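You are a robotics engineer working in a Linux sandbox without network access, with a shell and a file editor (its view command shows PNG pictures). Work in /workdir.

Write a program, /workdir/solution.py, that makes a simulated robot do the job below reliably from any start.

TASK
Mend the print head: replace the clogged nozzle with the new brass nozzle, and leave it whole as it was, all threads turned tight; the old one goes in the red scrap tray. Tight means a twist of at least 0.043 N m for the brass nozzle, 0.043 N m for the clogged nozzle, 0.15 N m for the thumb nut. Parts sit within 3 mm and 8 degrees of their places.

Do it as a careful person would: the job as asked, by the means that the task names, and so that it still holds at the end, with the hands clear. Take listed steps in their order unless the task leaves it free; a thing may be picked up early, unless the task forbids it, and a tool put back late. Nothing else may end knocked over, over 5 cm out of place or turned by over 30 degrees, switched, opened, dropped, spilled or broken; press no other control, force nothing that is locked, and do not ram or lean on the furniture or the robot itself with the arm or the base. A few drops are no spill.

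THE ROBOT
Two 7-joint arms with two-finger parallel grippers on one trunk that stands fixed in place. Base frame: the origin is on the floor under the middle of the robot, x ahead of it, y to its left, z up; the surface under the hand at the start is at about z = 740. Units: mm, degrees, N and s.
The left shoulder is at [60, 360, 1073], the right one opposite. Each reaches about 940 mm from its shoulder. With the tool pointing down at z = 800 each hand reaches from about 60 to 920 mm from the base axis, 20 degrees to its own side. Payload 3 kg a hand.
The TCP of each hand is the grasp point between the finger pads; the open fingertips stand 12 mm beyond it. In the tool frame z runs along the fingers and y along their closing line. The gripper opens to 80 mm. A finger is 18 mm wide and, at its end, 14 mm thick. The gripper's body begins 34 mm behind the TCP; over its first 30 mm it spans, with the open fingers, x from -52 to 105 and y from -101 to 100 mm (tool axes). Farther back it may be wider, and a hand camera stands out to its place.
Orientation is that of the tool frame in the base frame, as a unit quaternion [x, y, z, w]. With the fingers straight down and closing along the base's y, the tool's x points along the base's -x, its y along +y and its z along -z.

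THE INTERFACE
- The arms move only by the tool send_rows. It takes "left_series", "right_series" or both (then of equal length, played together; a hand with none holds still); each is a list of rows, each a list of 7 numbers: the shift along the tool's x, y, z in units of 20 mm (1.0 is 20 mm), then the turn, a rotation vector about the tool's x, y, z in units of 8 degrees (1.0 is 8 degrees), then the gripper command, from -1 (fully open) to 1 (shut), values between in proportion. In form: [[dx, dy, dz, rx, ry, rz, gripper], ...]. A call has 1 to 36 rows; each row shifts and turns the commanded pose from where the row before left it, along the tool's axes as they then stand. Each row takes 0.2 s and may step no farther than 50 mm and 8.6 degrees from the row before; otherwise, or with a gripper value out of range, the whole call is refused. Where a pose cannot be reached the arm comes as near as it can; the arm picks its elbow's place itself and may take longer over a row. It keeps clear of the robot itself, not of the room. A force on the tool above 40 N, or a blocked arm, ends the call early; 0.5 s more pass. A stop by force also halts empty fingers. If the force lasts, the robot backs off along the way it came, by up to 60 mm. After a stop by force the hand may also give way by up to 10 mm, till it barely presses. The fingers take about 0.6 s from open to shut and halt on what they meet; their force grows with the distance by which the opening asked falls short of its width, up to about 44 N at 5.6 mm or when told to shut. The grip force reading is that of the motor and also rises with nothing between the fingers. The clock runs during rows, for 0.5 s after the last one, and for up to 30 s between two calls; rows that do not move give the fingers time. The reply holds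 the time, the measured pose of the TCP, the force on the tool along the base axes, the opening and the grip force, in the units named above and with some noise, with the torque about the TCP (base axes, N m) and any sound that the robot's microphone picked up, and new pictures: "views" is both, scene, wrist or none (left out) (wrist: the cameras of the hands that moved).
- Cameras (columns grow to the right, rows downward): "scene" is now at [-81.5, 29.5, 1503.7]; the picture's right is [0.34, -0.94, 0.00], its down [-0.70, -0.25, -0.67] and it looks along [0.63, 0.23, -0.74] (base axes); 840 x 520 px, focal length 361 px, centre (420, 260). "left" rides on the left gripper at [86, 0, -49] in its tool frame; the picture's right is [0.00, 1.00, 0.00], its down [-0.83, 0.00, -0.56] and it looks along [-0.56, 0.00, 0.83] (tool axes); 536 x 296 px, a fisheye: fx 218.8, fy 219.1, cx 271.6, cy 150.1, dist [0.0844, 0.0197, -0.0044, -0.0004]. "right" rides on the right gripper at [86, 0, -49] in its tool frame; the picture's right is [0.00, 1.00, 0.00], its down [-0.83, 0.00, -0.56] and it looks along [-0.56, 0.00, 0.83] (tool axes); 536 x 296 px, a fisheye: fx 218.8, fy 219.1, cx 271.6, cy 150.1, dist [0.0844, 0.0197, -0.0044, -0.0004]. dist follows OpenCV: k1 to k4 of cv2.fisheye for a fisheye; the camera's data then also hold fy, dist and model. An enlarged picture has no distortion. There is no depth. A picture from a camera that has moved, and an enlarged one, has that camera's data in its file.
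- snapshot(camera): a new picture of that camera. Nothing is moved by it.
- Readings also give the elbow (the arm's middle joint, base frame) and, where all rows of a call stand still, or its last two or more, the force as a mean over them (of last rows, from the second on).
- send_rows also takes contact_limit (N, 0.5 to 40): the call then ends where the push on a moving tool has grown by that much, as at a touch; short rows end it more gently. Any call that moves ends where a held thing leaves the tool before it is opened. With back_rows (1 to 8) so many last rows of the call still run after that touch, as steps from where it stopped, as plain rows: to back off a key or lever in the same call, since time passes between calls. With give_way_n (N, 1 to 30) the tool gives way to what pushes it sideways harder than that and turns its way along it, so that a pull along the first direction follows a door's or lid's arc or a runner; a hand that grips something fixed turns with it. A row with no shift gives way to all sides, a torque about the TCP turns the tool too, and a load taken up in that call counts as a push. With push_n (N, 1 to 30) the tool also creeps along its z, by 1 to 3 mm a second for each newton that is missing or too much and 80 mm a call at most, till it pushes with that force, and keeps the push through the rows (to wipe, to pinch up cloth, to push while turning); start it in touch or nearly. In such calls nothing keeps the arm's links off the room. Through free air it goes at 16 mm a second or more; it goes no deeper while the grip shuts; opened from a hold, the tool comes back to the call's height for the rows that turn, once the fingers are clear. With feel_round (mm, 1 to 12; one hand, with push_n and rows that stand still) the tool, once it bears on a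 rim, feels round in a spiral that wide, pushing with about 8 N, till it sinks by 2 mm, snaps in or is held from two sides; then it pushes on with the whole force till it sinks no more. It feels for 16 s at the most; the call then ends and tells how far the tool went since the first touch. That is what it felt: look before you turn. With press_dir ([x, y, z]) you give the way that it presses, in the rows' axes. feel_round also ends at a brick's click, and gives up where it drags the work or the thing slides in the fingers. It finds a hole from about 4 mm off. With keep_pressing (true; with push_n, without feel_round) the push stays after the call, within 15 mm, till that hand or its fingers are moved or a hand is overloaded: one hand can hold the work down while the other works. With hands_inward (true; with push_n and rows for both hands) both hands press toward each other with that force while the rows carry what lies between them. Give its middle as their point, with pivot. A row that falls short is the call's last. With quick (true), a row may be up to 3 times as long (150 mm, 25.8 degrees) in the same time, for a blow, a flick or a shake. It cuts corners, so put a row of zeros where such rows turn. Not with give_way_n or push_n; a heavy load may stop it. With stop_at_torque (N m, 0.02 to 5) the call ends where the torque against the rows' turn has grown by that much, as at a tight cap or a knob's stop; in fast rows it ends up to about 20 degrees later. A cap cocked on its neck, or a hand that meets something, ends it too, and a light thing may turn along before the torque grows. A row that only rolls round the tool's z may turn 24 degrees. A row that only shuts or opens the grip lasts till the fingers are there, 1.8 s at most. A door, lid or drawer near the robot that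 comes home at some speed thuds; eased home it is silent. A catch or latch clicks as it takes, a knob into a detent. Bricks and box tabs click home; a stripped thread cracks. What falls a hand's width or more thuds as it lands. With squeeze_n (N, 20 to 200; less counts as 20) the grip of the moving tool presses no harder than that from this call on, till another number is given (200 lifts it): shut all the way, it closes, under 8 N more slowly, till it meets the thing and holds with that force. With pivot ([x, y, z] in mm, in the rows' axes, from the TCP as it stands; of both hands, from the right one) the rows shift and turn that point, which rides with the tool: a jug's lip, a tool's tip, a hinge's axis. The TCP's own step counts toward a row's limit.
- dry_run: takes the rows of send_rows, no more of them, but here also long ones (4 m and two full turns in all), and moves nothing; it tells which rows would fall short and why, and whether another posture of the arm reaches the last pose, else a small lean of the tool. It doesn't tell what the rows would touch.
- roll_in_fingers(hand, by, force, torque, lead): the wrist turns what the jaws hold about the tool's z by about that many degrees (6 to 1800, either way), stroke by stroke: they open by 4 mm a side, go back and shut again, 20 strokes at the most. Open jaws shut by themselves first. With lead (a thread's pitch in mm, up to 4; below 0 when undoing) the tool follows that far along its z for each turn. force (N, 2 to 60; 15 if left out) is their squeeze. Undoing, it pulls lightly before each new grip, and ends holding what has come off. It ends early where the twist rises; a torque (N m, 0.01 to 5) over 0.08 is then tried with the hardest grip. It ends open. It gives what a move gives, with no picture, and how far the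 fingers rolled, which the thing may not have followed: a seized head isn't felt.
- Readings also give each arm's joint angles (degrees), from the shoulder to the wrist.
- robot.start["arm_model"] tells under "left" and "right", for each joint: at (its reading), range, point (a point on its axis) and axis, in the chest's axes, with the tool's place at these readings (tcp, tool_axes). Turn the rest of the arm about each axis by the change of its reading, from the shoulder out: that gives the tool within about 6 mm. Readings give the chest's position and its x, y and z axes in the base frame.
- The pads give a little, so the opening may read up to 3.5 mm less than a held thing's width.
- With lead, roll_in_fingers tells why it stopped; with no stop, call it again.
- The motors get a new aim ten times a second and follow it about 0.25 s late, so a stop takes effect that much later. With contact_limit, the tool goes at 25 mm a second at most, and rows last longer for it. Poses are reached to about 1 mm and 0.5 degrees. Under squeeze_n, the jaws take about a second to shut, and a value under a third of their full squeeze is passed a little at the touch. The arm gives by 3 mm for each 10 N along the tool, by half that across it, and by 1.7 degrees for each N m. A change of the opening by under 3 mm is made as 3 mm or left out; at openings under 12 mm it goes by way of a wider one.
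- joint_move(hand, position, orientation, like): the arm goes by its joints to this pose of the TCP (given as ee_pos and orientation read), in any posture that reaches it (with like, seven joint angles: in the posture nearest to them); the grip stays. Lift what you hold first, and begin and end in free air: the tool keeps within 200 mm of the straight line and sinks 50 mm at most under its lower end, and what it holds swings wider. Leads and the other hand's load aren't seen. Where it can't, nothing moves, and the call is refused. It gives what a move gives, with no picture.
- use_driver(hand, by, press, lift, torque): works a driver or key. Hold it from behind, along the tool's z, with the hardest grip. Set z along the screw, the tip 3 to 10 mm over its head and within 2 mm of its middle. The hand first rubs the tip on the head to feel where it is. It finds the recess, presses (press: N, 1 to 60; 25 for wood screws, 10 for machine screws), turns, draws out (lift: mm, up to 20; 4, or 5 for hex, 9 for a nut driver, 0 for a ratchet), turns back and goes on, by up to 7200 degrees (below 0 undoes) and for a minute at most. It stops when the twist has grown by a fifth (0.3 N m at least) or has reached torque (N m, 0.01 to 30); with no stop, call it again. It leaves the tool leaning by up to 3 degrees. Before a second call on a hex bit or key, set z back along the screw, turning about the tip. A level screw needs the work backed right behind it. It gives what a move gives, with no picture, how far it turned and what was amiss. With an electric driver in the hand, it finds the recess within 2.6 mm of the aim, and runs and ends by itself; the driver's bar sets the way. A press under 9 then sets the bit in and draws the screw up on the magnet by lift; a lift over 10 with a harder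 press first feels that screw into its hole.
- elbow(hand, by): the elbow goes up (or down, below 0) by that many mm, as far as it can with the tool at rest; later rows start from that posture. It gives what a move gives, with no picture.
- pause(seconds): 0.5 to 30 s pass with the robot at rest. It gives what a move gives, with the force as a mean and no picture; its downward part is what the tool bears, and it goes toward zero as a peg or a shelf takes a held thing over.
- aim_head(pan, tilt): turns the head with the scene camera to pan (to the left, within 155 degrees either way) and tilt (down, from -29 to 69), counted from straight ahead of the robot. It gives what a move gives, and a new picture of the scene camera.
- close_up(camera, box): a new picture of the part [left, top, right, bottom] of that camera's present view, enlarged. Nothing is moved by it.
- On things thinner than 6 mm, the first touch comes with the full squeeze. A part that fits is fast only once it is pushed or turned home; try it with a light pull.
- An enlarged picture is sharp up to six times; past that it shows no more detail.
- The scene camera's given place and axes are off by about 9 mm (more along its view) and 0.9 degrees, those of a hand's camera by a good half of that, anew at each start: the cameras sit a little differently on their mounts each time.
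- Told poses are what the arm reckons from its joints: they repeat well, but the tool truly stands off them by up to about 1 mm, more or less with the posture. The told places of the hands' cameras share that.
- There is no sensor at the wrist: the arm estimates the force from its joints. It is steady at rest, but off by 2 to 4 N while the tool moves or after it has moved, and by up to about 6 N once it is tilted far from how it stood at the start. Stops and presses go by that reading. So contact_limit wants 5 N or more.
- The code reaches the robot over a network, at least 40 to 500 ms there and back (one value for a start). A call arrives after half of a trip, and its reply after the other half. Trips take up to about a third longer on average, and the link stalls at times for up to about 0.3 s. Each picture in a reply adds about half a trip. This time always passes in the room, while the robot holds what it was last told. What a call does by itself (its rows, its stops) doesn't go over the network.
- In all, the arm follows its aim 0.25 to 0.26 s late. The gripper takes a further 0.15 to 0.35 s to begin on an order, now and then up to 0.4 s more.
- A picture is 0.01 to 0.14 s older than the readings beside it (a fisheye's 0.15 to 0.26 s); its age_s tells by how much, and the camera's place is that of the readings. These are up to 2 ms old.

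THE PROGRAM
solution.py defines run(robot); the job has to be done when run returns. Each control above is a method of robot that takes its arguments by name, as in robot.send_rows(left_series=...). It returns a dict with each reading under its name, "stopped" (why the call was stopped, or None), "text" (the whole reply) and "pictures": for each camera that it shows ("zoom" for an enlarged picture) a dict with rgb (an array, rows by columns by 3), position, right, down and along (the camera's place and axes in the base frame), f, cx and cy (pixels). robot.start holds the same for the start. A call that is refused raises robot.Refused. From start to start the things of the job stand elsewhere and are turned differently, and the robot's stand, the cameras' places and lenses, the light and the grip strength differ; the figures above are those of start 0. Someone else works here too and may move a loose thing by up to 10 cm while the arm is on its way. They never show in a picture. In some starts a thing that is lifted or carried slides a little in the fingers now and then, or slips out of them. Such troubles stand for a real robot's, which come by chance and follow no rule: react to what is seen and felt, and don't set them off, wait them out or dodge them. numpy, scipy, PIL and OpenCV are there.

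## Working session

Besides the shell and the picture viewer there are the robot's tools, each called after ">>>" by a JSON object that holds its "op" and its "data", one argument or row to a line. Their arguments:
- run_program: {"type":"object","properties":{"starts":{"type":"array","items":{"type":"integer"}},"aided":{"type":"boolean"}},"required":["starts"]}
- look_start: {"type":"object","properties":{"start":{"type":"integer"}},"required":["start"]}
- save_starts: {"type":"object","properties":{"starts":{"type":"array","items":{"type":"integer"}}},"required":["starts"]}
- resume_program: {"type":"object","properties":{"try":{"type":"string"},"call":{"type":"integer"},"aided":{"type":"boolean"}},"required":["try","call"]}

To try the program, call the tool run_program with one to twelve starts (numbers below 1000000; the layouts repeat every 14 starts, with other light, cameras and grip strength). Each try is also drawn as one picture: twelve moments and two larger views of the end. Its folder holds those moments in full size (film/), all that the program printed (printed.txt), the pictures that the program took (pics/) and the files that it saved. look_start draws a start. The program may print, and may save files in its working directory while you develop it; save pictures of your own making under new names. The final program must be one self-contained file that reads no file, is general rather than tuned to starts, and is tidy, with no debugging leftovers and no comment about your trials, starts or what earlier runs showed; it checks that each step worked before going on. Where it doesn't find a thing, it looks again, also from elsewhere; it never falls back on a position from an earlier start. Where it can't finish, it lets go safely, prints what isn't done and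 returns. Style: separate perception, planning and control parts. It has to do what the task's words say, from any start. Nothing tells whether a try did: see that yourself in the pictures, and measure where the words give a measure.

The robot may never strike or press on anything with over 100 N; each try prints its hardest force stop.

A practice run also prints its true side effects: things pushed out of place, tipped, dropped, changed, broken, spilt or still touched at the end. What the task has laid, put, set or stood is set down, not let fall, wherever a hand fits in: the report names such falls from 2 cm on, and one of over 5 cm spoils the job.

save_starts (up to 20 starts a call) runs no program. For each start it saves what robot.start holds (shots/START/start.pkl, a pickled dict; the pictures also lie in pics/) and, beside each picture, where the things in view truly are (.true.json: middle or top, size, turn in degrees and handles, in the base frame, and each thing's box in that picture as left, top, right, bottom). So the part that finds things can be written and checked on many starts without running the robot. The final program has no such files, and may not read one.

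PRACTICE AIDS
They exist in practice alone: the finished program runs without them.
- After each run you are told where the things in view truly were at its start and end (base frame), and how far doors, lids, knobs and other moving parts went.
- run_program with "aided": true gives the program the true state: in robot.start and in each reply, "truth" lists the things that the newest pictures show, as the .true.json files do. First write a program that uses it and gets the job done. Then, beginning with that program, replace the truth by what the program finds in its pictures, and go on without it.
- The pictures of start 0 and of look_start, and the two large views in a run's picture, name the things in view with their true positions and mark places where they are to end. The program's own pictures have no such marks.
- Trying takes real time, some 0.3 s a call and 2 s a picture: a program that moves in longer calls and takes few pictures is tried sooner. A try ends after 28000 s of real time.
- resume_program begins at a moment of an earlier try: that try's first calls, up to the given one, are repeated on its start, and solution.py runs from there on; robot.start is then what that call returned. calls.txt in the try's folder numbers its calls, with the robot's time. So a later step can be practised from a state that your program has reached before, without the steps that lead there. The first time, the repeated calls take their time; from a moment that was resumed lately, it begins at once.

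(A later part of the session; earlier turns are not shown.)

```bash
cd /workdir && cat src/e_job.py
```

```text
# ======================================================================================================================
# THE JOB
# ======================================================================================================================

ATTEMPTS = 6
TAKEN_OFF, FITTED = (NUT, DUCT, SOCK, OLD_NOZZLE), (NEW_NOZZLE, SOCK, DUCT, NUT)


class Job:
    def __init__(self, robot):
        self.robot, self.room = robot, Room(TABLE_HEIGHT)
        self.hands = [Hand(robot, side, self.room) for side in ("left", "right")]   # the one that mends comes first
        self.busy = None        # the hand that is out at the table
        self.misfits = []       # parts found to stand proud of their seats
        self.blocked = []       # tool poses that a hand could not get down to

    def steps(self):
        return [("find the print head", self.find_head), ("measure the print head", self.measure_head),
                ("find the tray and the brass nozzle", partial(self.recall, TRAY, NEW_NOZZLE)),
                *((f"take off the {kind.name}", partial(self.take_off, kind)) for kind in TAKEN_OFF),
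                *((f"fit the {kind.name}", partial(self.put_on, kind)) for kind in FITTED),
                ("check the clogged nozzle in the tray", self.check_tray)]

    def run(self):
        steps = self.steps()
        while steps and self.insist(steps[0][1]):
            steps.pop(0)
        self.insist(self.withdraw)
        print("Not done: " + "; ".join(name for name, _ in steps) if steps else "The print head is mended.")

    def insist(self, step):
        """Try a step till it works. Whatever goes wrong in it, the hands must not be left in the work."""
        for attempt in range(ATTEMPTS):
            try:
                if attempt:
                    self.back_off()
                    self.take_stock()
                step()
                return True
            except Exception as setback:
                print(f"Setback: {setback!s}" if isinstance(setback, Setback) else f"Setback: {setback!r}")
        return False

    def back_off(self):
        hand = self.busy
        if hand and not hand.load and hand.order < 20:
            hand.open(max(hand.opening + 12, 26))
        if hand and hand.pose[2, 3] < self.room.table + 200:
            hand.rise(35)

    def use(self, hand):
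        """Make this hand the one at the table."""
        if self.busy not in (None, hand):
            self.busy.park()
        self.busy = hand
        if hand.mount is None:
            self.calibrate(hand)
        return hand

    def go(self, hand, options):
        option = hand.choose(options)
        if option:
            hand.travel(option)
        return option is not None

    def withdraw(self):
        if self.busy and self.busy.load:
            self.put_aside(self.busy)
        if self.busy:
            self.busy.park()

    # ---- finding things ----

    def find_head(self):
        """Look for the print head; where the camera looks past a hand, once more with that hand swung aside."""
        first_pan, tilt = self.robot.start["head pan, tilt"]
        for pan, swing in itertools.product(np.clip(first_pan + np.array((0, -35, 35, -70, 70)), -120, 120), (0, 30)):
            for hand in self.hands:
                outward = np.sign(hand.chain.shoulder[1])
                hand.park(outward * swing if outward * pan > 15 else 0)
            picture = self.robot.aim_head(pan=float(pan), tilt=tilt)["pictures"]["scene"]
            wide, level = View(picture), self.room.table + HEAD.middle[2]
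            for pixel in blobs(wide, HEAD, level, wide.hidden())[:3]:
                part = zoom_box(picture, moved(inv(wide.eye), wide.on_level(pixel, level)), 3.5)
                close = View(self.robot.close_up(camera="scene", box=part)["pictures"]["zoom"])
                quality, head = best(search(close, HEAD, self.room.table, tries=2))
                if quality > 0.3:
                    self.set_head(head)
                    self.find_leaflet(wide)
                    return
        raise Setback("the print head is not to be seen")

    def set_head(self, pose):
        self.room.table = pose[2, 3]
        self.room.places[HEAD] = shift(*at(pose)) @ turn(z=azimuth(pose[:3, 0]))
        self.room.places.update({kind: self.room.seat(kind) for kind in TAKEN_OFF})

    def find_leaflet(self, view):
        """Where the leaflet stands. Until it is seen, all the space behind the print head is kept clear of."""
        room, head = self.room, self.room.places[HEAD]
        guess = room.places.setdefault(LEAFLET, head @ shift(y=-100) @ turn(z=-90))
        hits = search(view, LEAFLET, room.table, lambda point: length(point - at(head)) < 550)
        quality, pose = best([refine(view, LEAFLET, guess, reach=25), *hits])
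        if quality > SURE:
            room.places[LEAFLET] = pose

    def calibrate(self, hand):
        for lookout in LOOKOUTS:
            if self.go(hand, lookouts(self.room, hand.chain, *lookout)):
                hand.pad_view = hand.look(at(hand.pose), 1.8)
                mount, quality = calibrate_on_pads(hand.pad_view)
                if quality > 0.6:
                    hand.mount = mount
                    return
        raise Setback(f"the {hand.side} camera does not make out its fingers")

    def use_best_hand(self):
        self.hands.sort(key=lambda hand: effort(self.room, hand.chain, hand.joints))
        return self.use(self.hands[0])

    def measure_head(self):
        """Look at the print head from above, then from all round, which also gives the camera's mount exactly."""
        hand, room = self.use_best_hand(), self.room
        for lookout in LOOKOUTS:
            self.go(hand, lookouts(room, hand.chain, *lookout))
            quality, head = best(search(hand.look(moved(room.places[HEAD], (0, 0, 70)), 3), HEAD, room.table, tries=2))
            if quality > 0.3:
                break
        else:
            raise Setback("the hand's camera does not make out the print head")
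        self.set_head(head)
        self.look_over(hand)
        hand = self.use_best_hand()
        views = [hand.look(moved(room.seat(DUCT), DUCT.middle), 2.6)
                 for side in (170, 80, -10, -100) if self.go(hand, lookouts(room, hand.chain, CLOSE_OVER, side))]
        mount, head, nut_yaw, quality = calibrate_on_head(hand.pad_view, views, hand.mount, room.places[HEAD])
        if len(views) < 2 or quality < 0.5:
            raise Setback("the views of the print head do not agree")
        hand.mount = mount
        self.set_head(head)
        room.places[NUT] = room.seat(NUT) @ turn(z=nut_yaw)

    def look_over(self, hand):
        """See from the front where the table is bare, and where the leaflet and the holder stand."""
        room = self.room
        self.go(hand, lookouts(room, hand.chain, *LOOKOUTS[0]))
        view = hand.look(moved(room.places[HEAD], (0, 0, 55)), 1.5)
        room.map = TableMap(view, room.places[HEAD])
        self.find_leaflet(view)
        hits = search(view, HOLDER, room.table, room.is_about, room.screens(HOLDER))
        if hits and hits[0][0] > SURE:
            room.places[HOLDER] = hits[0][1]

    def recall(self, *kinds):
        """Get ready to work with some things: lay down any other, and look for those that have been lost."""
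        if self.busy.load not in (None, *kinds):
            self.put_aside(self.busy)
        for kind in kinds:
            if kind not in self.room.places and self.busy.load is not kind:
                self.find(kind)

    def take_stock(self):
        """See whether the loose things are still where they were; one that has been moved may be in the way."""
        if self.room.loose() and self.go(self.busy, lookouts(self.room, self.busy.chain, *LOOKOUTS[0])):
            for kind in self.room.loose():
                with suppress(Setback):
                    self.locate(self.busy, kind)

    def scan(self, hand, kind, point, zoom):
        """The best (quality, pose) of a thing on the table in a view round a point. Likely spots get a closer look."""
        room, hits = self.room, []
        others = room.screens(kind)
        view, level = hand.look(point, zoom), room.table + moved(kind.rests[0][0], kind.middle)[2]
        spots = [view.on_level(pixel, level) for pixel in blobs(view, kind, level, view.hidden(others))[:40]]
        for spot in [spot for spot in spots if room.is_about(spot)][:3]:
            if best(hits)[0] < 0.6:
                hits += search(hand.look_at(kind, spot), kind, room.floor_at(spot),
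                               lambda point: length(point - spot) < 15 + kind.radius, others, 2)
                hits = [hit for hit in hits if room.has_room_for(kind, hit[1])]
        return best(hits)

    def find(self, kind):
        """Look for a thing from one place after another. If no view is sure of it, the likeliest one is believed."""
        hand, room, hits = self.busy, self.room, []
        room.places.pop(kind, None)
        for lookout in LOOKOUTS:
            if best(hits)[0] > SURE or not self.go(hand, lookouts(room, hand.chain, *lookout)):
                continue
            if kind.seat is not None and self.look_at_seat(hand, kind) is not None:
                return
            for aside, height, zoom in ((0, 55, 1.5), (-230, 0, 2.2), (230, 0, 2.2)):
                point = moved(room.places[HEAD], (lookout[0][0] + aside, 0, height))
                if best(hits)[0] <= SURE:
                    hits.append(self.scan(hand, kind, point, zoom))
        quality, pose = best(hits)
        if quality < LIKELY:
            raise Setback(f"the {kind.name} is not to be seen")
        room.places[kind] = pose

    def look_at_seat(self, hand, kind):
        """How high above its seat a part is seen. Where it is not seen there, it counts as lost."""
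        seat = self.room.seat(kind)
        height, quality = on_seat(hand.look_at(kind, moved(seat, kind.middle)), kind, seat)
        self.room.places.pop(kind, None)
        if quality < SURE:
            return None
        self.room.places[kind] = seat @ shift(z=height)
        return height

    def inspect_seat(self, hand, kind):
        """The same, from other sides too if need be: a part does not show against a thing of its own colour."""
        height = self.look_at_seat(hand, kind)
        for side in (90, 0, 180):
            if height is None and self.go(hand, lookouts(self.room, hand.chain, CLOSE_OVER, side)):
                height = self.look_at_seat(hand, kind)
        return height

    def locate(self, hand, kind, again=True):
        """Look at a thing on the table; again if it is off the view's middle, and for it if it is no longer there."""
        if kind not in self.room.places:
            return self.find(kind)
        room, last = self.room, self.room.places[kind]
        middle, others = moved(last, kind.middle), room.screens(kind)
        view = hand.look_at(kind, middle)
        hits = [refine(view, kind, last, others=others, reach=4)]
        if best(hits)[0] < 0.7:
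            hits += search(view, kind, room.table if kind is TRAY else room.floor_at(middle), room.is_about, others, 2)
        quality, pose = best((quality - 0.1 * (angle_between(hit[:3, 2], last[:3, 2]) > 120), hit)
                             for quality, hit in hits if room.has_room_for(kind, hit))
        if quality < LIKELY or quality < SURE and not is_near(pose, last, 3, 10):
            return self.find(kind)
        if kind is SOCK and stands(pose) and stands(last):      # it is round, so its heading can only be remembered
            pose = put_at(last, at(pose))
        room.places[kind] = pose
        if again and length(moved(pose, kind.middle) - middle) > 20:
            self.locate(hand, kind, False)

    # ---- handling things ----

    def approach(self, hand, plan, look):
        """Hover over the option that plan() gives; look() and plan anew while that changes. None if there is none."""
        option = plan()
        for _ in range(5):
            if option is None:
                return None
            hand.travel(option)
            look()
            option = plan()
            jaws_fit = option and (hand.load or abs(option.opening - hand.order) < 3)
            if jaws_fit and is_near(hand.pose, option.hover, 6, 8):
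                hand.settle(option.hover)
                return option
        raise Setback("the thing keeps changing its place")

    def descend(self, hand, kind, options):
        """Bring the open hand down to a thing on the table by one of options(its pose). Returns which, if any."""
        def suits(option):
            tried = any(is_near(option.pose, pose, 5, 20) for pose in self.blocked)
            return not tried and self.room.is_clear(option.pose, jaw_balls(option.opening), [kind])

        def plan():
            if self.room.is_on_head(kind):
                return None
            return hand.choose(options(self.room.places[kind]), [kind], suits=suits)

        option = plan() and self.approach(self.use(hand), plan, partial(self.locate, hand, kind))
        if option:
            left = hand.lower(option.pose, 2)
            if left > 3.5:
                self.blocked.append(option.pose)
                raise Setback(f"the hand meets something on its way down to the {kind.name}")
            if left > 0.8:
                hand.rise(0.5)
        return option

    def pick(self, hand, kind, grips):
        """Take a thing from the table with one of the given grips. Returns whether the hand has such a grip."""
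        option = self.descend(hand, kind, partial(grips, self.room, kind))
        if option:
            hand.close(kind, self.room.places[kind])
            hand.rise(option.rise)
        return option is not None

    def pick_anyhow(self, kind, hands):
        """Take a thing from the table with any grip of any of the hands. Returns the hand that has it, if one has."""
        ways = itertools.product((any_grips, tight_grips), hands)
        return next((hand for grips, hand in ways if self.pick(hand, kind, grips)), None)

    def fetch(self, kind, hands):
        """Take a thing from the table, and make room for that if need be. Returns the hand that has it."""
        for _ in range(4):
            hand = self.pick_anyhow(kind, hands)
            if hand:
                return hand
            if any(self.pick_anyhow(other, hands) for other in self.room.neighbours(kind)):
                self.put_aside(self.busy, self.hands[0])
            elif not any(self.sweep(hand, kind) for hand in hands):
                break
        self.room.places.pop(kind, None)
        raise Setback(f"no hand can get at the {kind.name}")

    def sweep(self, hand, kind):
        """Push a thing out of a tight place. Returns whether the hand has such a stroke."""
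        pose = self.room.places[kind]
        strokes, middle = sweeps(self.room, hand.chain, kind, pose), moved(pose, kind.middle)
        option = self.descend(hand, kind, lambda seen: strokes if length(moved(seen, kind.middle) - middle) < 4 else [])
        if option:
            hand.send(hand.steps([option.target], 2), contact_limit=2 * hand.TOUCH)
            hand.rise(option.rise)
            self.room.places[kind] = shift(*0.8 * (at(option.target) - at(option.pose))) @ self.room.places[kind]
            self.locate(hand, kind)
        return option is not None

    def set_down(self, hand, plan, look=lambda: None):
        """Set the held thing down where plan() says. Returns whether there is such a place."""
        kind = hand.load
        option = self.approach(hand, plan, lambda: (hand.check_load(), look()))
        if option is None:
            return False
        if hand.lower(shift(z=-1.5) @ option.pose, 4) > 14:
            raise Setback(f"something is in the way of the {kind.name}")
        self.room.places[kind] = settled(self.room, kind, hand.pose @ hand.held)
        hand.open(min(80, max(option.opening, hand.opening + 10)))
        hand.rise(HOVER)
        return True

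    def put_aside(self, hand, taker=None):
        """Set the held thing on the table; if a taker is named, best so that this hand gets a good grip on it there."""
        room, kind = self.room, hand.load

        def suits(option):
            return taker.choose(mounting_grips(taker.chain, room, kind, option.target)) is not None

        def plan():
            options = table_placings(room, kind, hand.held, (taker or hand).chain.shoulder)
            right_way_up = [option for option in options if kind in NOZZLES or stands(option.target)]
            return taker and hand.choose(right_way_up, suits=suits) or hand.choose(options)

        if not self.set_down(hand, plan):
            raise Setback(f"there is no room for the {kind.name}")

    def take_off(self, kind):
        """Take a part off the print head and put it away."""
        self.recall(kind)
        if self.room.is_on_head(kind):
            self.pull_off(self.use(self.hands[0]), kind)
        if kind is OLD_NOZZLE:
            self.scrap()
        elif self.busy.load:
            self.put_aside(self.busy)

    def hover_over_seat(self, hand, kind):
        """Bring the open hand over a part on the print head. Returns the option to grip it with."""
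        pose = put_at(self.room.places[kind], at(self.room.seat(kind)))
        option = hand.choose(top_grips(self.room, kind, pose), PARTS)
        if option is None:
            raise Setback(f"the {kind.name} is out of reach")
        hand.travel(option)
        return option

    def reach_down(self, hand, kind):
        option = self.hover_over_seat(hand, kind)
        hand.settle(option.hover)
        if hand.lower(option.pose, 1.5) > 2.5:
            raise Setback(f"the hand meets something on its way down to the {kind.name}")
        hand.settle(option.pose)

    def pull_off(self, hand, kind):
        self.reach_down(hand, kind)
        grip = inv(hand.pose) @ self.room.seat(kind) @ shift(z=0.7 * kind.thread)
        if kind.thread and not hand.unscrew(moved(self.room.seat(kind), (0, 0, kind.grip))):
            raise Setback(f"the {kind.name} has not come off its thread")
        hand.close(kind, hand.pose @ grip)
        hand.rise(kind.entry + 12, 3)
        hand.check_load()

    def scrap(self):
        """Lay the clogged nozzle in the tray; by way of the table and the other hand if this one does not reach."""
        room = self.room
        self.recall(TRAY, OLD_NOZZLE)
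        for _ in range(3):
            if not self.busy.load:
                if room.is_in_tray(moved(room.places[OLD_NOZZLE], OLD_NOZZLE.middle)):
                    return
                tray = at(room.places[TRAY])
                self.fetch(OLD_NOZZLE, sorted(self.hands, key=lambda hand: length(tray - hand.chain.shoulder)))
            hand = self.busy
            if not self.set_down(hand, lambda: hand.choose(tray_placings(room, OLD_NOZZLE, hand.held)),
                                 partial(self.locate, hand, TRAY)):
                self.put_aside(hand, self.hands[1 - self.hands.index(hand)])
            self.locate(hand, OLD_NOZZLE)
        raise Setback("the clogged nozzle does not get to the tray")

    def put_on(self, kind):
        """Bring a part to its seat and make it fast."""
        room, hand = self.room, self.hands[0]
        grips = partial(mounting_grips, hand.chain)
        self.recall(kind)
        for _ in range(4):
            if room.is_on_head(kind):
                break
            if (hand.load or not self.busy.load and self.pick(hand, kind, grips)) and self.seat(hand, kind):
                break
            carrier = self.busy if self.busy.load else self.fetch(kind, self.hands)
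            self.put_aside(carrier, hand)
            self.locate(carrier, kind)
        else:
            raise Setback(f"the {kind.name} does not come to lie in a way that lets it be fitted")
        self.fasten(self.use(hand), kind)

    def seat(self, hand, kind):
        """Lower the held part onto its seat, or leave it at the start of its thread. Returns whether it got there."""
        def plan():
            return hand.choose(seatings(self.room, kind, hand.held), PARTS)

        option = hand.check_load() and self.approach(hand, plan, hand.check_load)
        if not option:
            return False
        way_in = kind.entry - kind.thread
        hand.settle(shift(z=way_in + 3) @ option.pose, 0.4)
        left = hand.lower(shift(z=-1) @ option.pose, 3, 2)
        if left > 4.5:
            in_bore = kind in NOZZLES and left < way_in - 4
            hand.push(8, **{} if in_bore else {"feel_round": 4})
        miss = at(hand.pose) - at(option.pose)
        if miss[2] > 3.5 or length(miss[:2]) > 3.5:
            hand.rise(option.rise - miss[2])
            return False
        if kind.thread:
            hand.open(option.opening)
            self.room.places[kind] = option.target
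            hand.rise(HOVER)
        return True

    def fasten(self, hand, kind):
        """Screw or press a part home, and see that it is."""
        room, seat, height = self.room, self.room.seat(kind), 0
        if not hand.load:
            self.hover_over_seat(hand, kind)
            height = self.inspect_seat(hand, kind)
            if height is None:
                raise Setback(f"the {kind.name} has not stayed on the print head")
            self.reach_down(hand, kind)
        if not kind.thread:
            if not hand.load:
                hand.close(kind, room.places[kind])
            hand.push(25 if kind is SOCK else 8)
            room.places[kind] = seat
        elif not hand.tighten(moved(seat, (0, 0, kind.grip)), min(height, kind.thread), kind.torque):
            raise Setback(f"the {kind.name} has not come tight")
        if kind is NEW_NOZZLE:
            hand.nip_up()
        hand.open(max(hand.opening, 2 * kind.radius + 12))
        hand.rise(HOVER)
        height = self.inspect_seat(hand, kind)
        if height is None or height > 1.5:
            self.misfits.append(kind)
            if height and self.misfits.count(kind) == 2:
                self.pull_off(hand, kind)
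            raise Setback(f"the {kind.name} is not down on its seat")

    def check_tray(self):
        room = self.room
        self.recall(TRAY, OLD_NOZZLE)
        if not self.busy.load:
            tray = moved(inv(room.places[HEAD]), at(room.places[TRAY]))
            self.go(self.busy, lookouts(room, self.busy.chain, tray + (0, -20, 215), 90))
            for kind in (TRAY, OLD_NOZZLE):
                self.locate(self.busy, kind)
        self.scrap()


def run(robot):
    Job(robot).run()
```

```bash
cd /workdir && cat src/c_plan.py
```

```text
# ======================================================================================================================
# PLANNING: what the arms can reach, what they must keep clear of, and which poses to choose
# ======================================================================================================================

HOVER = 32.0
WARY = 112.0    # the height from which the hand feels its way down into a tight place


def pointing(position, camera_side, lean=0.0):
    """A tool pose: fingers down and the camera toward an azimuth, then the fingers swung that way by lean."""
    return shift(*position) @ turn(z=camera_side) @ turn(x=180) @ turn(y=lean)


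def between(first, last, share):
    position = (1 - share) * at(first) + share * at(last)
    return put_at(first @ turn(*share * turn_of(inv(first) @ last)), position)


class Chain:
    """The kinematics of one arm. Joint angles come in rows of seven."""
    STRETCHED = 42.0    # the least bend of the elbow to work with
    SEEDS = np.array([(20, 35, 0, 95, j5, 55, j7) for j5 in (0, -100, 100) for j7 in (-150, -45, 60)], float)

    def __init__(self, start, side):
        model, chest, tool = start["arm_model"][side], np.eye(4), np.eye(4)
        chest[:3] = np.c_[np.transpose(start["chest axes"]), start["chest position"]]
        tool[:3] = np.c_[Rotation.from_matrix(np.transpose(model["tool_axes"])).as_matrix(), model["tcp"]]
        self.zero, (self.low, self.high) = np.array(model["at"]), np.transpose(model["range"])
        self.points, self.axes = moved(chest, model["point"]), np.array(model["axis"]) @ chest[:3, :3].T
        self.tool, self.shoulder = chest @ tool, self.points[0]
        self.wrist = moved(inv(self.tool), self.points[4])
        self.roll_sign = np.sign(self.axes[6] @ self.tool[:3, 2])
        self.reach = length(self.forward(np.array([(0, 0, 0, self.STRETCHED, 0, 0, 0)]))[1][0, 4] - self.shoulder)

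    def may_reach(self, pose):
        """A quick test: whether the wrist, which circles the tool's axis, can be near enough to the shoulder."""
        shoulder = moved(inv(pose), self.shoulder)
        return np.hypot(length(shoulder[:2]) - length(self.wrist[:2]), shoulder[2] - self.wrist[2]) < self.reach

    def forward(self, joints):
        """The tool's poses, and a point and the direction of each joint's axis."""
        poses, points, axes = np.tile(np.eye(4), (len(joints), 1, 1)), [], []
        for point, axis, angles in zip(self.points, self.axes, (joints - self.zero).T):
            points.append(poses[:, :3] @ np.r_[point, 1])
            axes.append(poses[:, :3, :3] @ axis)
            step = np.tile(np.eye(4), (len(joints), 1, 1))
            step[:, :3, :3] = Rotation.from_rotvec(angles[:, None] * axis, degrees=True).as_matrix()
            step[:, :3, 3] = point - step[:, :3, :3] @ point
            poses = poses @ step
        return poses @ self.tool, np.stack(points, axis=1), np.stack(axes, axis=1)

    def solve(self, goals, joints, steps=36, margin=8):
        """Joint angles for each goal from the given ones, with the elbow up; and which goals they reach."""
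        goals, joints = np.array(goals), np.array(joints, float)
        for step in range(steps):
            poses, points, axes = self.forward(joints)
            twist = Rotation.from_matrix(goals[:, :3, :3] @ poses[:, :3, :3].transpose(0, 2, 1)).as_rotvec()
            errors = np.c_[goals[:, :3, 3] - poses[:, :3, 3], 200 * twist]
            slopes = np.concatenate([np.cross(axes, poses[:, None, :3, 3] - points), 200 * axes], axis=2)
            back = slopes @ inv(slopes.transpose(0, 2, 1) @ slopes + 100 * np.eye(6))
            pull = -joints * (0.05, 0, 0.3, 0, 0.03, 0, 0) * (step < steps - 8)
            pull -= np.einsum("nij,nkj,nk->ni", back, slopes, pull)
            change = np.degrees(np.einsum("nij,nj->ni", back, errors)) + pull
            change *= np.minimum(1, 20 / np.abs(change).max(axis=1, keepdims=True).clip(1e-9))
            joints = np.clip(joints + change, self.low + margin, self.high - margin)
        return joints, (np.linalg.norm(errors, axis=1) < 1) & (joints[:, 3] > self.STRETCHED)

    def strain(self, joints):
        """How near to its limits, to full stretch and to a straight wrist each posture is."""
        limits = ((2 * joints - self.low - self.high) / (self.high - self.low)) ** 8
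        stretch, straight = np.maximum(65 - joints[:, 3], 0) / 15, np.maximum(30 - joints[:, 5], 0) / 12
        return limits.sum(axis=1) + (joints[:, 2] / 40) ** 2 + stretch ** 2 + straight ** 2 + (joints[:, 4] / 160) ** 2

    def postures(self, goals, present):
        """The best joint angles for each goal, and their cost, which is infinite where none reach it."""
        seeds = np.vstack([present, self.SEEDS])
        joints, reached = self.solve(np.repeat(goals, len(seeds), axis=0), np.tile(seeds, (len(goals), 1)))
        costs = np.where(reached, self.strain(joints) + np.abs(joints - present).max(axis=1) / 200, np.inf)
        best = np.arange(len(goals)) * len(seeds) + costs.reshape(len(goals), -1).argmin(axis=1)
        return joints[best], costs[best]

    def roll_to_start(self, joints, way):
        """The roll about the tool's z that leaves the last joint room for a half turn that way."""
        return self.roll_sign * ((self.low[6] + self.high[6]) / 2 - joints[6]) - 90 * way

    def links(self, joints):
        """Balls (x, y, z, radius) round the wrist and the forearm in each posture."""
        points = self.forward(joints)[1]
        forearm = [points[:, 4] + share * (points[:, 3] - points[:, 4]) for share in (0, 0.25, 0.5, 0.75, 1)]
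        return np.pad(np.stack(forearm, axis=1), ((0, 0), (0, 0), (0, 1)), constant_values=80)


def balls_on(xs, ys, zs, spacing, radius):
    """Balls (x, y, z, radius) on the faces of a box."""
    spans = [np.linspace(*span, 2 + int(abs(span[1] - span[0]) / spacing)) for span in (xs, ys, zs)]
    points = box(*spans)
    points = points[np.any((points == points.min(axis=0)) | (points == points.max(axis=0)), axis=1)]
    return np.c_[points, np.full(len(points), radius)]


@lru_cache(maxsize=2)
def body_balls(tight=False):
    """Balls on the hand's body, camera and wrist, in the tool's frame; their radii are the margins to keep."""
    boxes = (((-22, 22), (-101, 101), (-34, -50)), ((-32, 32), (-101, 101), (-50, -105)),
             ((-53, -28), (-18, 18), (-50, -88)), ((28, 108), (-15, 15), (-46, -80)))
    wrist = [(x, y, z, 58) for z in (-130, -170, -210, -250) for x, y in ((0, 0), (25, 25), (25, -25))]
    return np.vstack([wrist, *(balls_on(*spans, *((4, 2) if tight else (10, 6))) for spans in boxes)])


@lru_cache(maxsize=128)
def tool_balls(opening, tight=False):
    """Balls on the whole hand. The tight ones are many, and keep no more margin than the hand's errors need."""
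    levels = (((0, FINGER_THICKNESS), (-6, FINGERTIP)), ((7, 20), (-18, -6)), ((12, 28), (-34, -18)))
    fingers = [balls_on((-9, 9), side * (opening / 2 + np.array(ys)), zs, 3 if tight else 7, 2)
               for side in (-1, 1) for ys, zs in levels]
    return np.vstack([body_balls(tight), *fingers])


def jaw_balls(opening):
    """Balls on the space between the fingertips."""
    return balls_on((-9, 9), (-opening / 2, opening / 2), (FINGERTIP - 1, FINGERTIP), 7, 2)


def travel_balls(opening, load, held):
    """The hand as it sweeps through the room: nothing may pass between its fingers, and it has its load."""
    corners = moved(held, load.corners[::3]) if load else np.zeros((0, 3))
    return np.vstack([tool_balls(round(opening)), jaw_balls(opening), np.c_[corners, np.full(len(corners), 4)]])


def carried(pose, balls):
    return np.c_[moved(pose, balls[:, :3]), balls[:, 3]]


class Room:
    """What is known of the table and the things on it."""
    SPAN = 570.0    # how far to each side of the print head the arms work; walls and furniture may stand beyond

    def __init__(self, table):
        self.table = table
        self.places = {}            # the pose of each thing that is not in a hand and not lost
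        self.map = None

    def seat(self, kind):
        return self.places[HEAD] @ kind.seat

    def is_on_head(self, kind):
        if kind.seat is None or kind not in self.places:
            return False
        aside = moved(inv(self.seat(kind)) @ self.places[kind], kind.middle)[:2]
        return length(aside) < 10 and self.places[kind][2, 3] > self.table + 60

    def loose(self):
        """The things on the table that can be moved, the tray first."""
        return [kind for kind in (TRAY, *PARTS) if kind in self.places and not self.is_on_head(kind)]

    def neighbours(self, kind):
        """The loose parts that lie close enough to a thing to be in the fingers' way."""
        ball = np.r_[moved(self.places[kind], kind.middle), kind.radius][None]
        return [other for other in self.loose()
                if other not in (kind, TRAY) and self.gaps(ball, set(self.places) - {other})[0] < 30]

    def is_about(self, point):
        """Whether a point is on the part of the table where the job's things may be."""
        x, y, _ = moved(inv(self.places[HEAD]), point)
        return abs(x) < 480 and -430 < y < 230 and self.map.read(self.map.top, point)

    def floor_at(self, point):
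        """The height of what a thing rests on at a point: the table, or the tray's floor."""
        return self.table + TRAY_FLOOR * self.is_in_tray(point)

    def is_in_tray(self, point):
        return TRAY in self.places and bool(np.all(np.abs(moved(inv(self.places[TRAY]), point)[:2]) < (56, 41)))

    def solids(self, without=()):
        return [(pose @ frame, np.array(spans, float)) for kind, pose in self.places.items() if kind not in without
                for frame, *spans in kind.solids]

    def screens(self, kind):
        """Convex pieces to leave out of pictures in looking for a thing on the table: the others, and its seat."""
        solids = self.solids([kind] if kind is NUT else [kind, TRAY])
        if kind.seat is not None:
            solids += [(self.seat(kind) @ shift(z=kind.thread) @ frame, spans) for frame, *spans in kind.solids]
        return [moved(pose, box(*spans)) for pose, spans in solids]

    def gaps(self, balls, without=()):
        """The gap between each ball and the nearest thing."""
        gaps = np.full(len(balls), np.inf)
        for pose, spans in self.solids(without):
            outside = np.abs(moved(inv(pose), balls[:, :3]) - spans.mean(axis=1)) - np.ptp(spans, axis=1) / 2
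            gaps = np.minimum(gaps, np.linalg.norm(np.maximum(outside, 0), axis=1) - balls[:, 3])
        return gaps

    def clearance(self, balls, without=()):
        """The least gap between balls and things; below zero where they overlap, or where one sinks into the table."""
        return min(self.gaps(balls, without).min(), -1 if self.is_sunk(balls) else np.inf)

    def is_clear(self, pose, balls, without=(), margin=0):
        """Whether balls carried to a pose keep clear of things. A few of them are tried first, which mostly tells."""
        few = balls[::1 + len(balls) // 300]
        return all(self.clearance(carried(pose, some), without) > margin for some in (few, balls))

    def has_room_for(self, kind, pose):
        """Whether a thing can be at a pose: on the table, and not inside what is fixed there."""
        middle, loose = moved(pose, kind.middle), set(self.places) - {HEAD, HOLDER}
        return self.is_about(middle) and self.gaps(np.r_[middle, 0.6 * kind.radius][None], loose | {kind})[0] > 0

    def is_sunk(self, balls):
        return np.min(balls[:, 2] - balls[:, 3]) < self.table - 3

    def is_within_span(self, balls):
        return np.max(np.abs(moved(inv(self.places[HEAD]), balls[:, :3])[:, 0]) + balls[:, 3]) < self.SPAN

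    def space(self, points):
        """How far the bare table reaches round the spot under each point."""
        balls = np.c_[points[:, :2], np.tile((self.table + 3, 0), (len(points), 1))]
        return np.minimum(self.gaps(balls), self.map.read(self.map.bare, points))


@dataclass
class Option:
    """A tool pose to go down to from straight above."""
    cost: float
    pose: np.ndarray
    opening: float
    rise: float = HOVER
    joints: np.ndarray = None
    target: np.ndarray = None       # where the held thing is to be
    margin: float = 0.0             # the clearance wanted beyond the usual one
    tight: bool = False             # whether less than the usual one has to do

    @property
    def hover(self):
        return shift(z=self.rise) @ self.pose


def choose(room, chain, present, options, without=(), suits=lambda option: True):
    """The cheapest option that suits and that the arm reaches, clear of things all the way down. Or None."""
    def clear_ones():
        near = (option for option in sorted(options, key=lambda option: option.cost) if chain.may_reach(option.pose))
        for option in itertools.islice(near, 9000):
            balls = tool_balls(round(option.opening), option.tight)
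            way = (shift(z=rise) @ option.pose for rise in np.linspace(0, option.rise, 1 + ceil(option.rise / 16)))
            if all(room.is_clear(pose, balls, without, option.margin) for pose in way) and suits(option):
                yield option

    candidates = clear_ones()
    for _ in range(8):
        group = list(itertools.islice(candidates, 24))
        if not group:
            break
        joints, costs = chain.postures([option.pose for option in group], present)
        upper, reached = chain.solve([option.hover for option in group], joints, steps=10)
        clear = [room.clearance(links) > 0 and room.is_within_span(links) for links in chain.links(joints)]
        costs = np.where(reached & clear, costs + [option.cost for option in group], np.inf)
        best = costs.argmin()
        if np.isfinite(costs[best]):
            return replace(group[best], cost=costs[best], joints=upper[best])
    return None


def route(room, chain, start, present, goal, joints, balls):
    """Tool poses that lead from start to goal clear of things: up, across by the joints, and down. Or None."""
    def gap(pose):
        return room.clearance(carried(pose, balls))

    allowed = min(0, gap(start), gap(goal)) - 0.5
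    for height, back in ((-np.inf, 0), *itertools.product((170, 215, 300), (0,)), (215, 120), (320, 150)):
        ends = [put_at(pose, np.r_[at(pose)[:2] - back * heading(azimuth(at(pose) - chain.shoulder))[:2],
                                   max(pose[2, 3], room.table + height)]) for pose in (start, goal)]
        (first, last), reached = chain.solve(ends, [present, joints], steps=8, margin=0)
        if not reached.all() and height > 0:
            continue
        shares = np.linspace(0, 1, 2 + int(max(np.abs(last - first).max() / 5, length(at(ends[1]) - at(ends[0])) / 22)))
        postures = first + shares[:, None] * (last - first)
        poses = chain.forward(postures)[0]
        errors = inv(poses[0]) @ ends[0], inv(poses[-1]) @ ends[1]
        across = [pose @ between(*errors, share) for pose, share in zip(poses, shares)]
        climbs = [shift(z=end[2, 3] - pose[2, 3]) @ pose for pose, end in zip((start, goal), ends)]
        legs = [between(a, b, share)
                for a, b in ((start, climbs[0]), (climbs[0], ends[0]), (ends[1], climbs[1]), (climbs[1], goal))
                for share in np.linspace(0, 1, 2 + int(length(at(a) - at(b)) / 15))]
        lowest = min(start[2, 3], goal[2, 3], room.table + 70) - 3
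        margins = np.minimum(12, 4 * np.minimum(np.arange(len(across)), np.arange(len(across))[::-1])) - 0.5
        if (all(gap(pose) > allowed for pose in legs)
                and all(gap(pose) > margin and pose[2, 3] > lowest for margin, pose in zip(margins, across))
                and all(room.clearance(links) > -10 for links in chain.links(postures))):
            return [climbs[0], *across, climbs[1], goal]
    return None


def above_floor(room, pose):
    """The tool pose, raised if need be so that its fingertips stay clear of what is under them."""
    lowest = moved(pose, PAD_PROFILE)[:, 2].min()
    return shift(z=max(0.0, room.floor_at(at(pose)) + 2.1 - lowest)) @ pose


def top_grips(room, kind, pose, leans=(0,)):
    """Grips on a thing that stands, across its axis; on the duct, across its length too."""
    sides = azimuth(pose[:3, 0]) + np.array((0, 180) if kind is DUCT else range(0, 360, 45 if kind is NUT else 15))
    height = kind.grip - kind.thread * (pose[2, 3] < room.table + 60)
    pad = moved(pose, (0, 0, height - 7) if stands(pose) else kind.middle)
    grips = [(lean, above_floor(room, pointing(pad, side, lean) @ shift(z=-7))) for side in sides for lean in leans]
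    return [Option(abs(lean) / 10 + extra, grip, 2 * kind.radius + play)
            for lean, grip in grips for play, extra in ((12, 0), (7, 3))]


def side_grips(room, kind, pose, skews, leans):
    """Grips on a thing that lies. With no skew, the jaws close across it and the camera is on the side of its top."""
    options, size = [], np.ptp(kind.corners[:, 2])
    for skew, lean in itertools.product(skews, leans):
        slant = abs((skew + 90) % 180 - 90)
        lengthwise = slant > 60
        if lengthwise and slant < 80:       # the pads would slip off its ends
            continue
        pad = moved(pose, (0, 0, size / 2) if lengthwise else kind.middle)
        width = 2 * kind.radius + (size - 2 * kind.radius) * min(1.0, slant / 60)
        cost = abs(lean + 10) / 15 + (2 + (90 - slant) / 10 if lengthwise else slant / 10)
        grip = above_floor(room, pointing(pad, azimuth(pose[:3, 2]) + skew, lean) @ shift(z=-4))
        options += [Option(cost + extra, grip, width + play) for play, extra in ((14, 0), (7, 1))]
    return options


def mounting_grips(chain, room, kind, pose):
    """Grips from which an arm can take the thing straight onto its seat; if it has no thread, the way round it was."""
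    if kind in NOZZLES:
        return side_grips(room, kind, pose, (0,), (-10, -5, 0, -17, -24)) if lies(pose) else []
    grips = top_grips(room, kind, pose) if stands(pose) else []
    if kind.thread or not grips:
        return grips
    tools = [room.seat(kind) @ inv(pose) @ grip.pose for grip in grips]
    costs = chain.postures([shift(z=kind.entry + 12) @ tool for tool in tools], chain.zero)[1]
    return [replace(grip, cost=grip.cost + cost) for grip, tool, cost in zip(grips, tools, costs)
            if np.isfinite(cost) and room.is_clear(tool, tool_balls(round(grip.opening)), PARTS)]


def any_grips(room, kind, pose):
    """All plain grips on a thing; on one that has fallen over, best those from which it can be set upright."""
    leans = (0, 10, -10, 20, -20, 30, 40, 45, 50)
    grips = side_grips(room, kind, pose, range(0, 360, 5), leans) if lies(pose) else top_grips(room, kind, pose, leans)
    if kind in (NUT, SOCK, DUCT) and not stands(pose):
        for grip in grips:
            grip.cost += min(cost for cost, _ in attitudes(kind, inv(grip.pose) @ pose, (-20, 45)))
    return grips


def tight_grips(room, kind, pose):
    """Grips with little room round the hand; also those in which a finger of the wide open hand draws the thing in."""
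    middle, options = moved(pose, kind.middle), []
    corners = moved(pose, kind.corners) - middle
    for side, offset in itertools.product(range(0, 360, 5), (0, -5, 5)):
        closing = heading(side - 90)
        extent = corners[np.abs(corners @ heading(side) - offset) < 12] @ closing
        low, high = extent.min() - 3, extent.max() + 3
        for opening, aside in ((high - low, (high + low) / 2), (80, high - 40), (80, low + 40)):
            if high - low > 80 or not room.has_room_for(kind, shift(*aside * closing) @ pose):
                continue
            pad = middle + offset * heading(side) + aside * closing
            for lean, margin in itertools.product((0, 2, 4, 6, 10, 20, 30, 40, 50, 55), (0, 2)):
                grip = above_floor(room, pointing(pad, side, lean) @ shift(z=-4))
                cost = (high - low) / 10 + abs(offset) / 3 + lean / 30 - 2 * margin
                options.append(Option(cost, grip, opening, WARY, margin=margin, tight=True))
    return options


def sweeps(room, chain, kind, pose):
    """Strokes of the wide open hand in which the back of one finger pushes a thing away from the print head."""
    def tool_at(point, side):
        tools = (above_floor(room, pointing(point * (1, 1, 0), side, lean) @ shift(z=-FINGERTIP))
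                 for lean in (*range(12), 15, 20, 30))
        tool = next(filter(chain.may_reach, tools), None)
        return tool if tool is not None and room.is_clear(tool, tool_balls(80, True), [kind]) else None

    middle, options = moved(pose, kind.middle), []
    corners = moved(pose, kind.corners) - middle
    for side, finger, offset, veer in itertools.product(range(0, 360, 3), (-1, 1), range(-6, 7, 2), range(-20, 21, 10)):
        facing, across = finger * heading(side - 90), heading(side)
        course = heading(azimuth(facing) + veer)
        if angle_between(course, (middle - at(room.places[HEAD])) * (1, 1, 0)) > 85:
            continue
        back = 3 - np.min(corners[np.abs(corners @ across - offset) < 12] @ facing)
        start = middle + offset * across - back * course - (40 + FINGER_THICKNESS) * facing
        stations = (tool_at(start + way * course, side) for way in range(0, 46, 3))
        path = list(itertools.takewhile(lambda tool: tool is not None, stations))
        if len(path) > 6:
            freedom = room.gaps(np.r_[middle + at(path[-1]) - at(path[0]) + 45 * UP, 0][None], [kind])[0]
            cost = abs(offset) / 8 - len(path) / 2 - freedom / 4
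            options.append(Option(cost, path[0], 80, WARY, target=path[-1], tight=True))
    return options


def attitudes(kind, held, leans=range(-25, 81, 5)):
    """(cost, attitude) for the ways to set a held thing down: a nozzle as flat as can be, the rest as upright."""
    poses = [pointing((0, 0, 0), 0, lean) @ held for lean in leans]
    tilts = [angle_between(pose[:3, 2], UP) for pose in poses]
    if kind in NOZZLES:
        return [(abs(tilt - 90) / 30 + abs(lean) / 60, pose) for tilt, lean, pose in zip(tilts, leans, poses)]
    upright = [(0.0, np.eye(4))] if tilts[np.argmin(np.abs(leans))] < 15 else []
    return upright or [(tilt / 4, pose) for tilt, pose in zip(tilts, poses)]


def seatings(room, kind, held):
    """Tool poses that bring a held thing to its seat, or to the start of its thread."""
    options = []
    for spin in (0,) if kind is DUCT else range(-180, 180, 10):
        target = room.seat(kind) @ shift(z=kind.thread) @ turn(z=spin)
        options.append(Option(0 if kind.thread else abs(spin) / 2, target @ inv(held), 2 * kind.radius + 8,
                              kind.entry - kind.thread + 12, target=target))
    return options


def resting(room, kind, pose, spot):
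    """The pose moved so that the thing's middle is over the spot and its lowest point on what is under it."""
    pose = shift(*spot - moved(pose, kind.middle)) @ pose
    return shift(z=room.floor_at(spot) - moved(pose, kind.corners)[:, 2].min()) @ pose


def settled(room, kind, pose):
    """The pose that a thing tips into when it is let go on the table."""
    tilt, middle = angle_between(pose[:3, 2], UP), moved(pose, kind.middle)
    tip = min((angle_between(rest[:3, 2], UP) - tilt for rest, _ in kind.rests), key=abs)
    return resting(room, kind, turn(*tip * heading(azimuth(pose[:3, 2]) + 90)) @ pose, middle)


def placings(room, kind, held, spots):
    """Tool poses that set a held thing down at one of the (cost, spot)s; a nozzle best pointing at the robot."""
    options, head = [], room.places[HEAD]
    for (extra, attitude), yaw in itertools.product(attitudes(kind, held), range(0, 360, 30)):
        target = resting(room, kind, turn(z=yaw) @ attitude, at(head))
        tool = target @ inv(held)
        if room.is_sunk(carried(tool, body_balls())):
            continue
        extra += angle_between((target[:3, 2] if kind is NEW_NOZZLE else tool[:3, 0]), head[:3, 1]) / 150
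        for cost, spot in spots:
            step = shift(*np.r_[spot[:2], room.floor_at(spot)] - at(head))
            pose = above_floor(room, step @ tool)
            options.append(Option(cost + extra, pose, 2 * kind.radius + 12, target=step @ target))
    return options


def tray_placings(room, kind, held):
    spots = [(np.hypot(x, y) / 25, moved(room.places[TRAY], (x, y, 0))) for x in (-24, 0, 24) for y in (-12, 0, 12)]
    return placings(room, kind, held, spots)


def table_placings(room, kind, held, shoulder):
    """Placings on bare table, best in front of the print head and within easy reach of the given shoulder."""
    grid = box(range(-340, 341, 20), range(-160, 221, 20), (0,))
    points = moved(room.places[HEAD], grid)
    space = room.space(points)
    costs = (np.hypot(grid[:, 0], grid[:, 1] - 60) / 100 + np.maximum(0, 70 - space) / 20 + (grid[:, 1] < 0)
             + np.maximum(0, np.linalg.norm((points - shoulder)[:, :2], axis=1) - 620) / 40)
    spots = [(costs[k], points[k]) for k in np.argsort(costs) if space[k] > 40 and not room.is_in_tray(points[k])][:50]
    options = [replace(option, margin=5) for option in placings(room, kind, held, spots)]
    if kind is DUCT and options:
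        space = room.space(np.vstack([moved(option.target, kind.corners[::9]) for option in options]))
        options = list(itertools.compress(options, space.reshape(len(options), -1).min(axis=1) > 14))
    return options


CLOSE_OVER = (0, 0, 170)
LOOKOUTS = (((0, 60, 285), 90), ((40, -10, 215), 0), ((-40, -10, 215), 180),
            ((200, 50, 230), 90), ((-200, 50, 230), 90))


def lookouts(room, chain, position, camera_side):
    """Tool poses near one of LOOKOUTS, which are places and camera sides in the print head's frame."""
    head = room.places[HEAD]
    point = moved(head, position)
    homeward, side = heading(azimuth(chain.shoulder - point)), azimuth(head[:3, 0]) + camera_side
    return [Option(abs(swing) / 10 + back / 20, pointing(point + back * homeward, side + swing), 80, 0)
            for swing in (0, 20, -20) for back in (0, 40, 90, 150, 220)]


def drawn_back(chain, bearing, distance):
    """A tool pose high above the things, at a bearing and a distance from the arm's shoulder."""
    return pointing(chain.shoulder + distance * heading(bearing) + 27 * UP, bearing + 180)


def effort(room, chain, present):
    """How hard it is for an arm to reach the nut and the nozzle from above, and the bore from the side."""
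    sideways = inv(pointing((0, 0, 10.5), 0, -10)) @ NEW_NOZZLE.rests[0][0]
    tasks = [top_grips(room, kind, room.seat(kind)) for kind in (NUT, OLD_NOZZLE)]
    tasks.append(seatings(room, NEW_NOZZLE, sideways))
    options = [choose(room, chain, present, task, PARTS) for task in tasks]
    return sum(option.cost if option else 100 for option in options)
```

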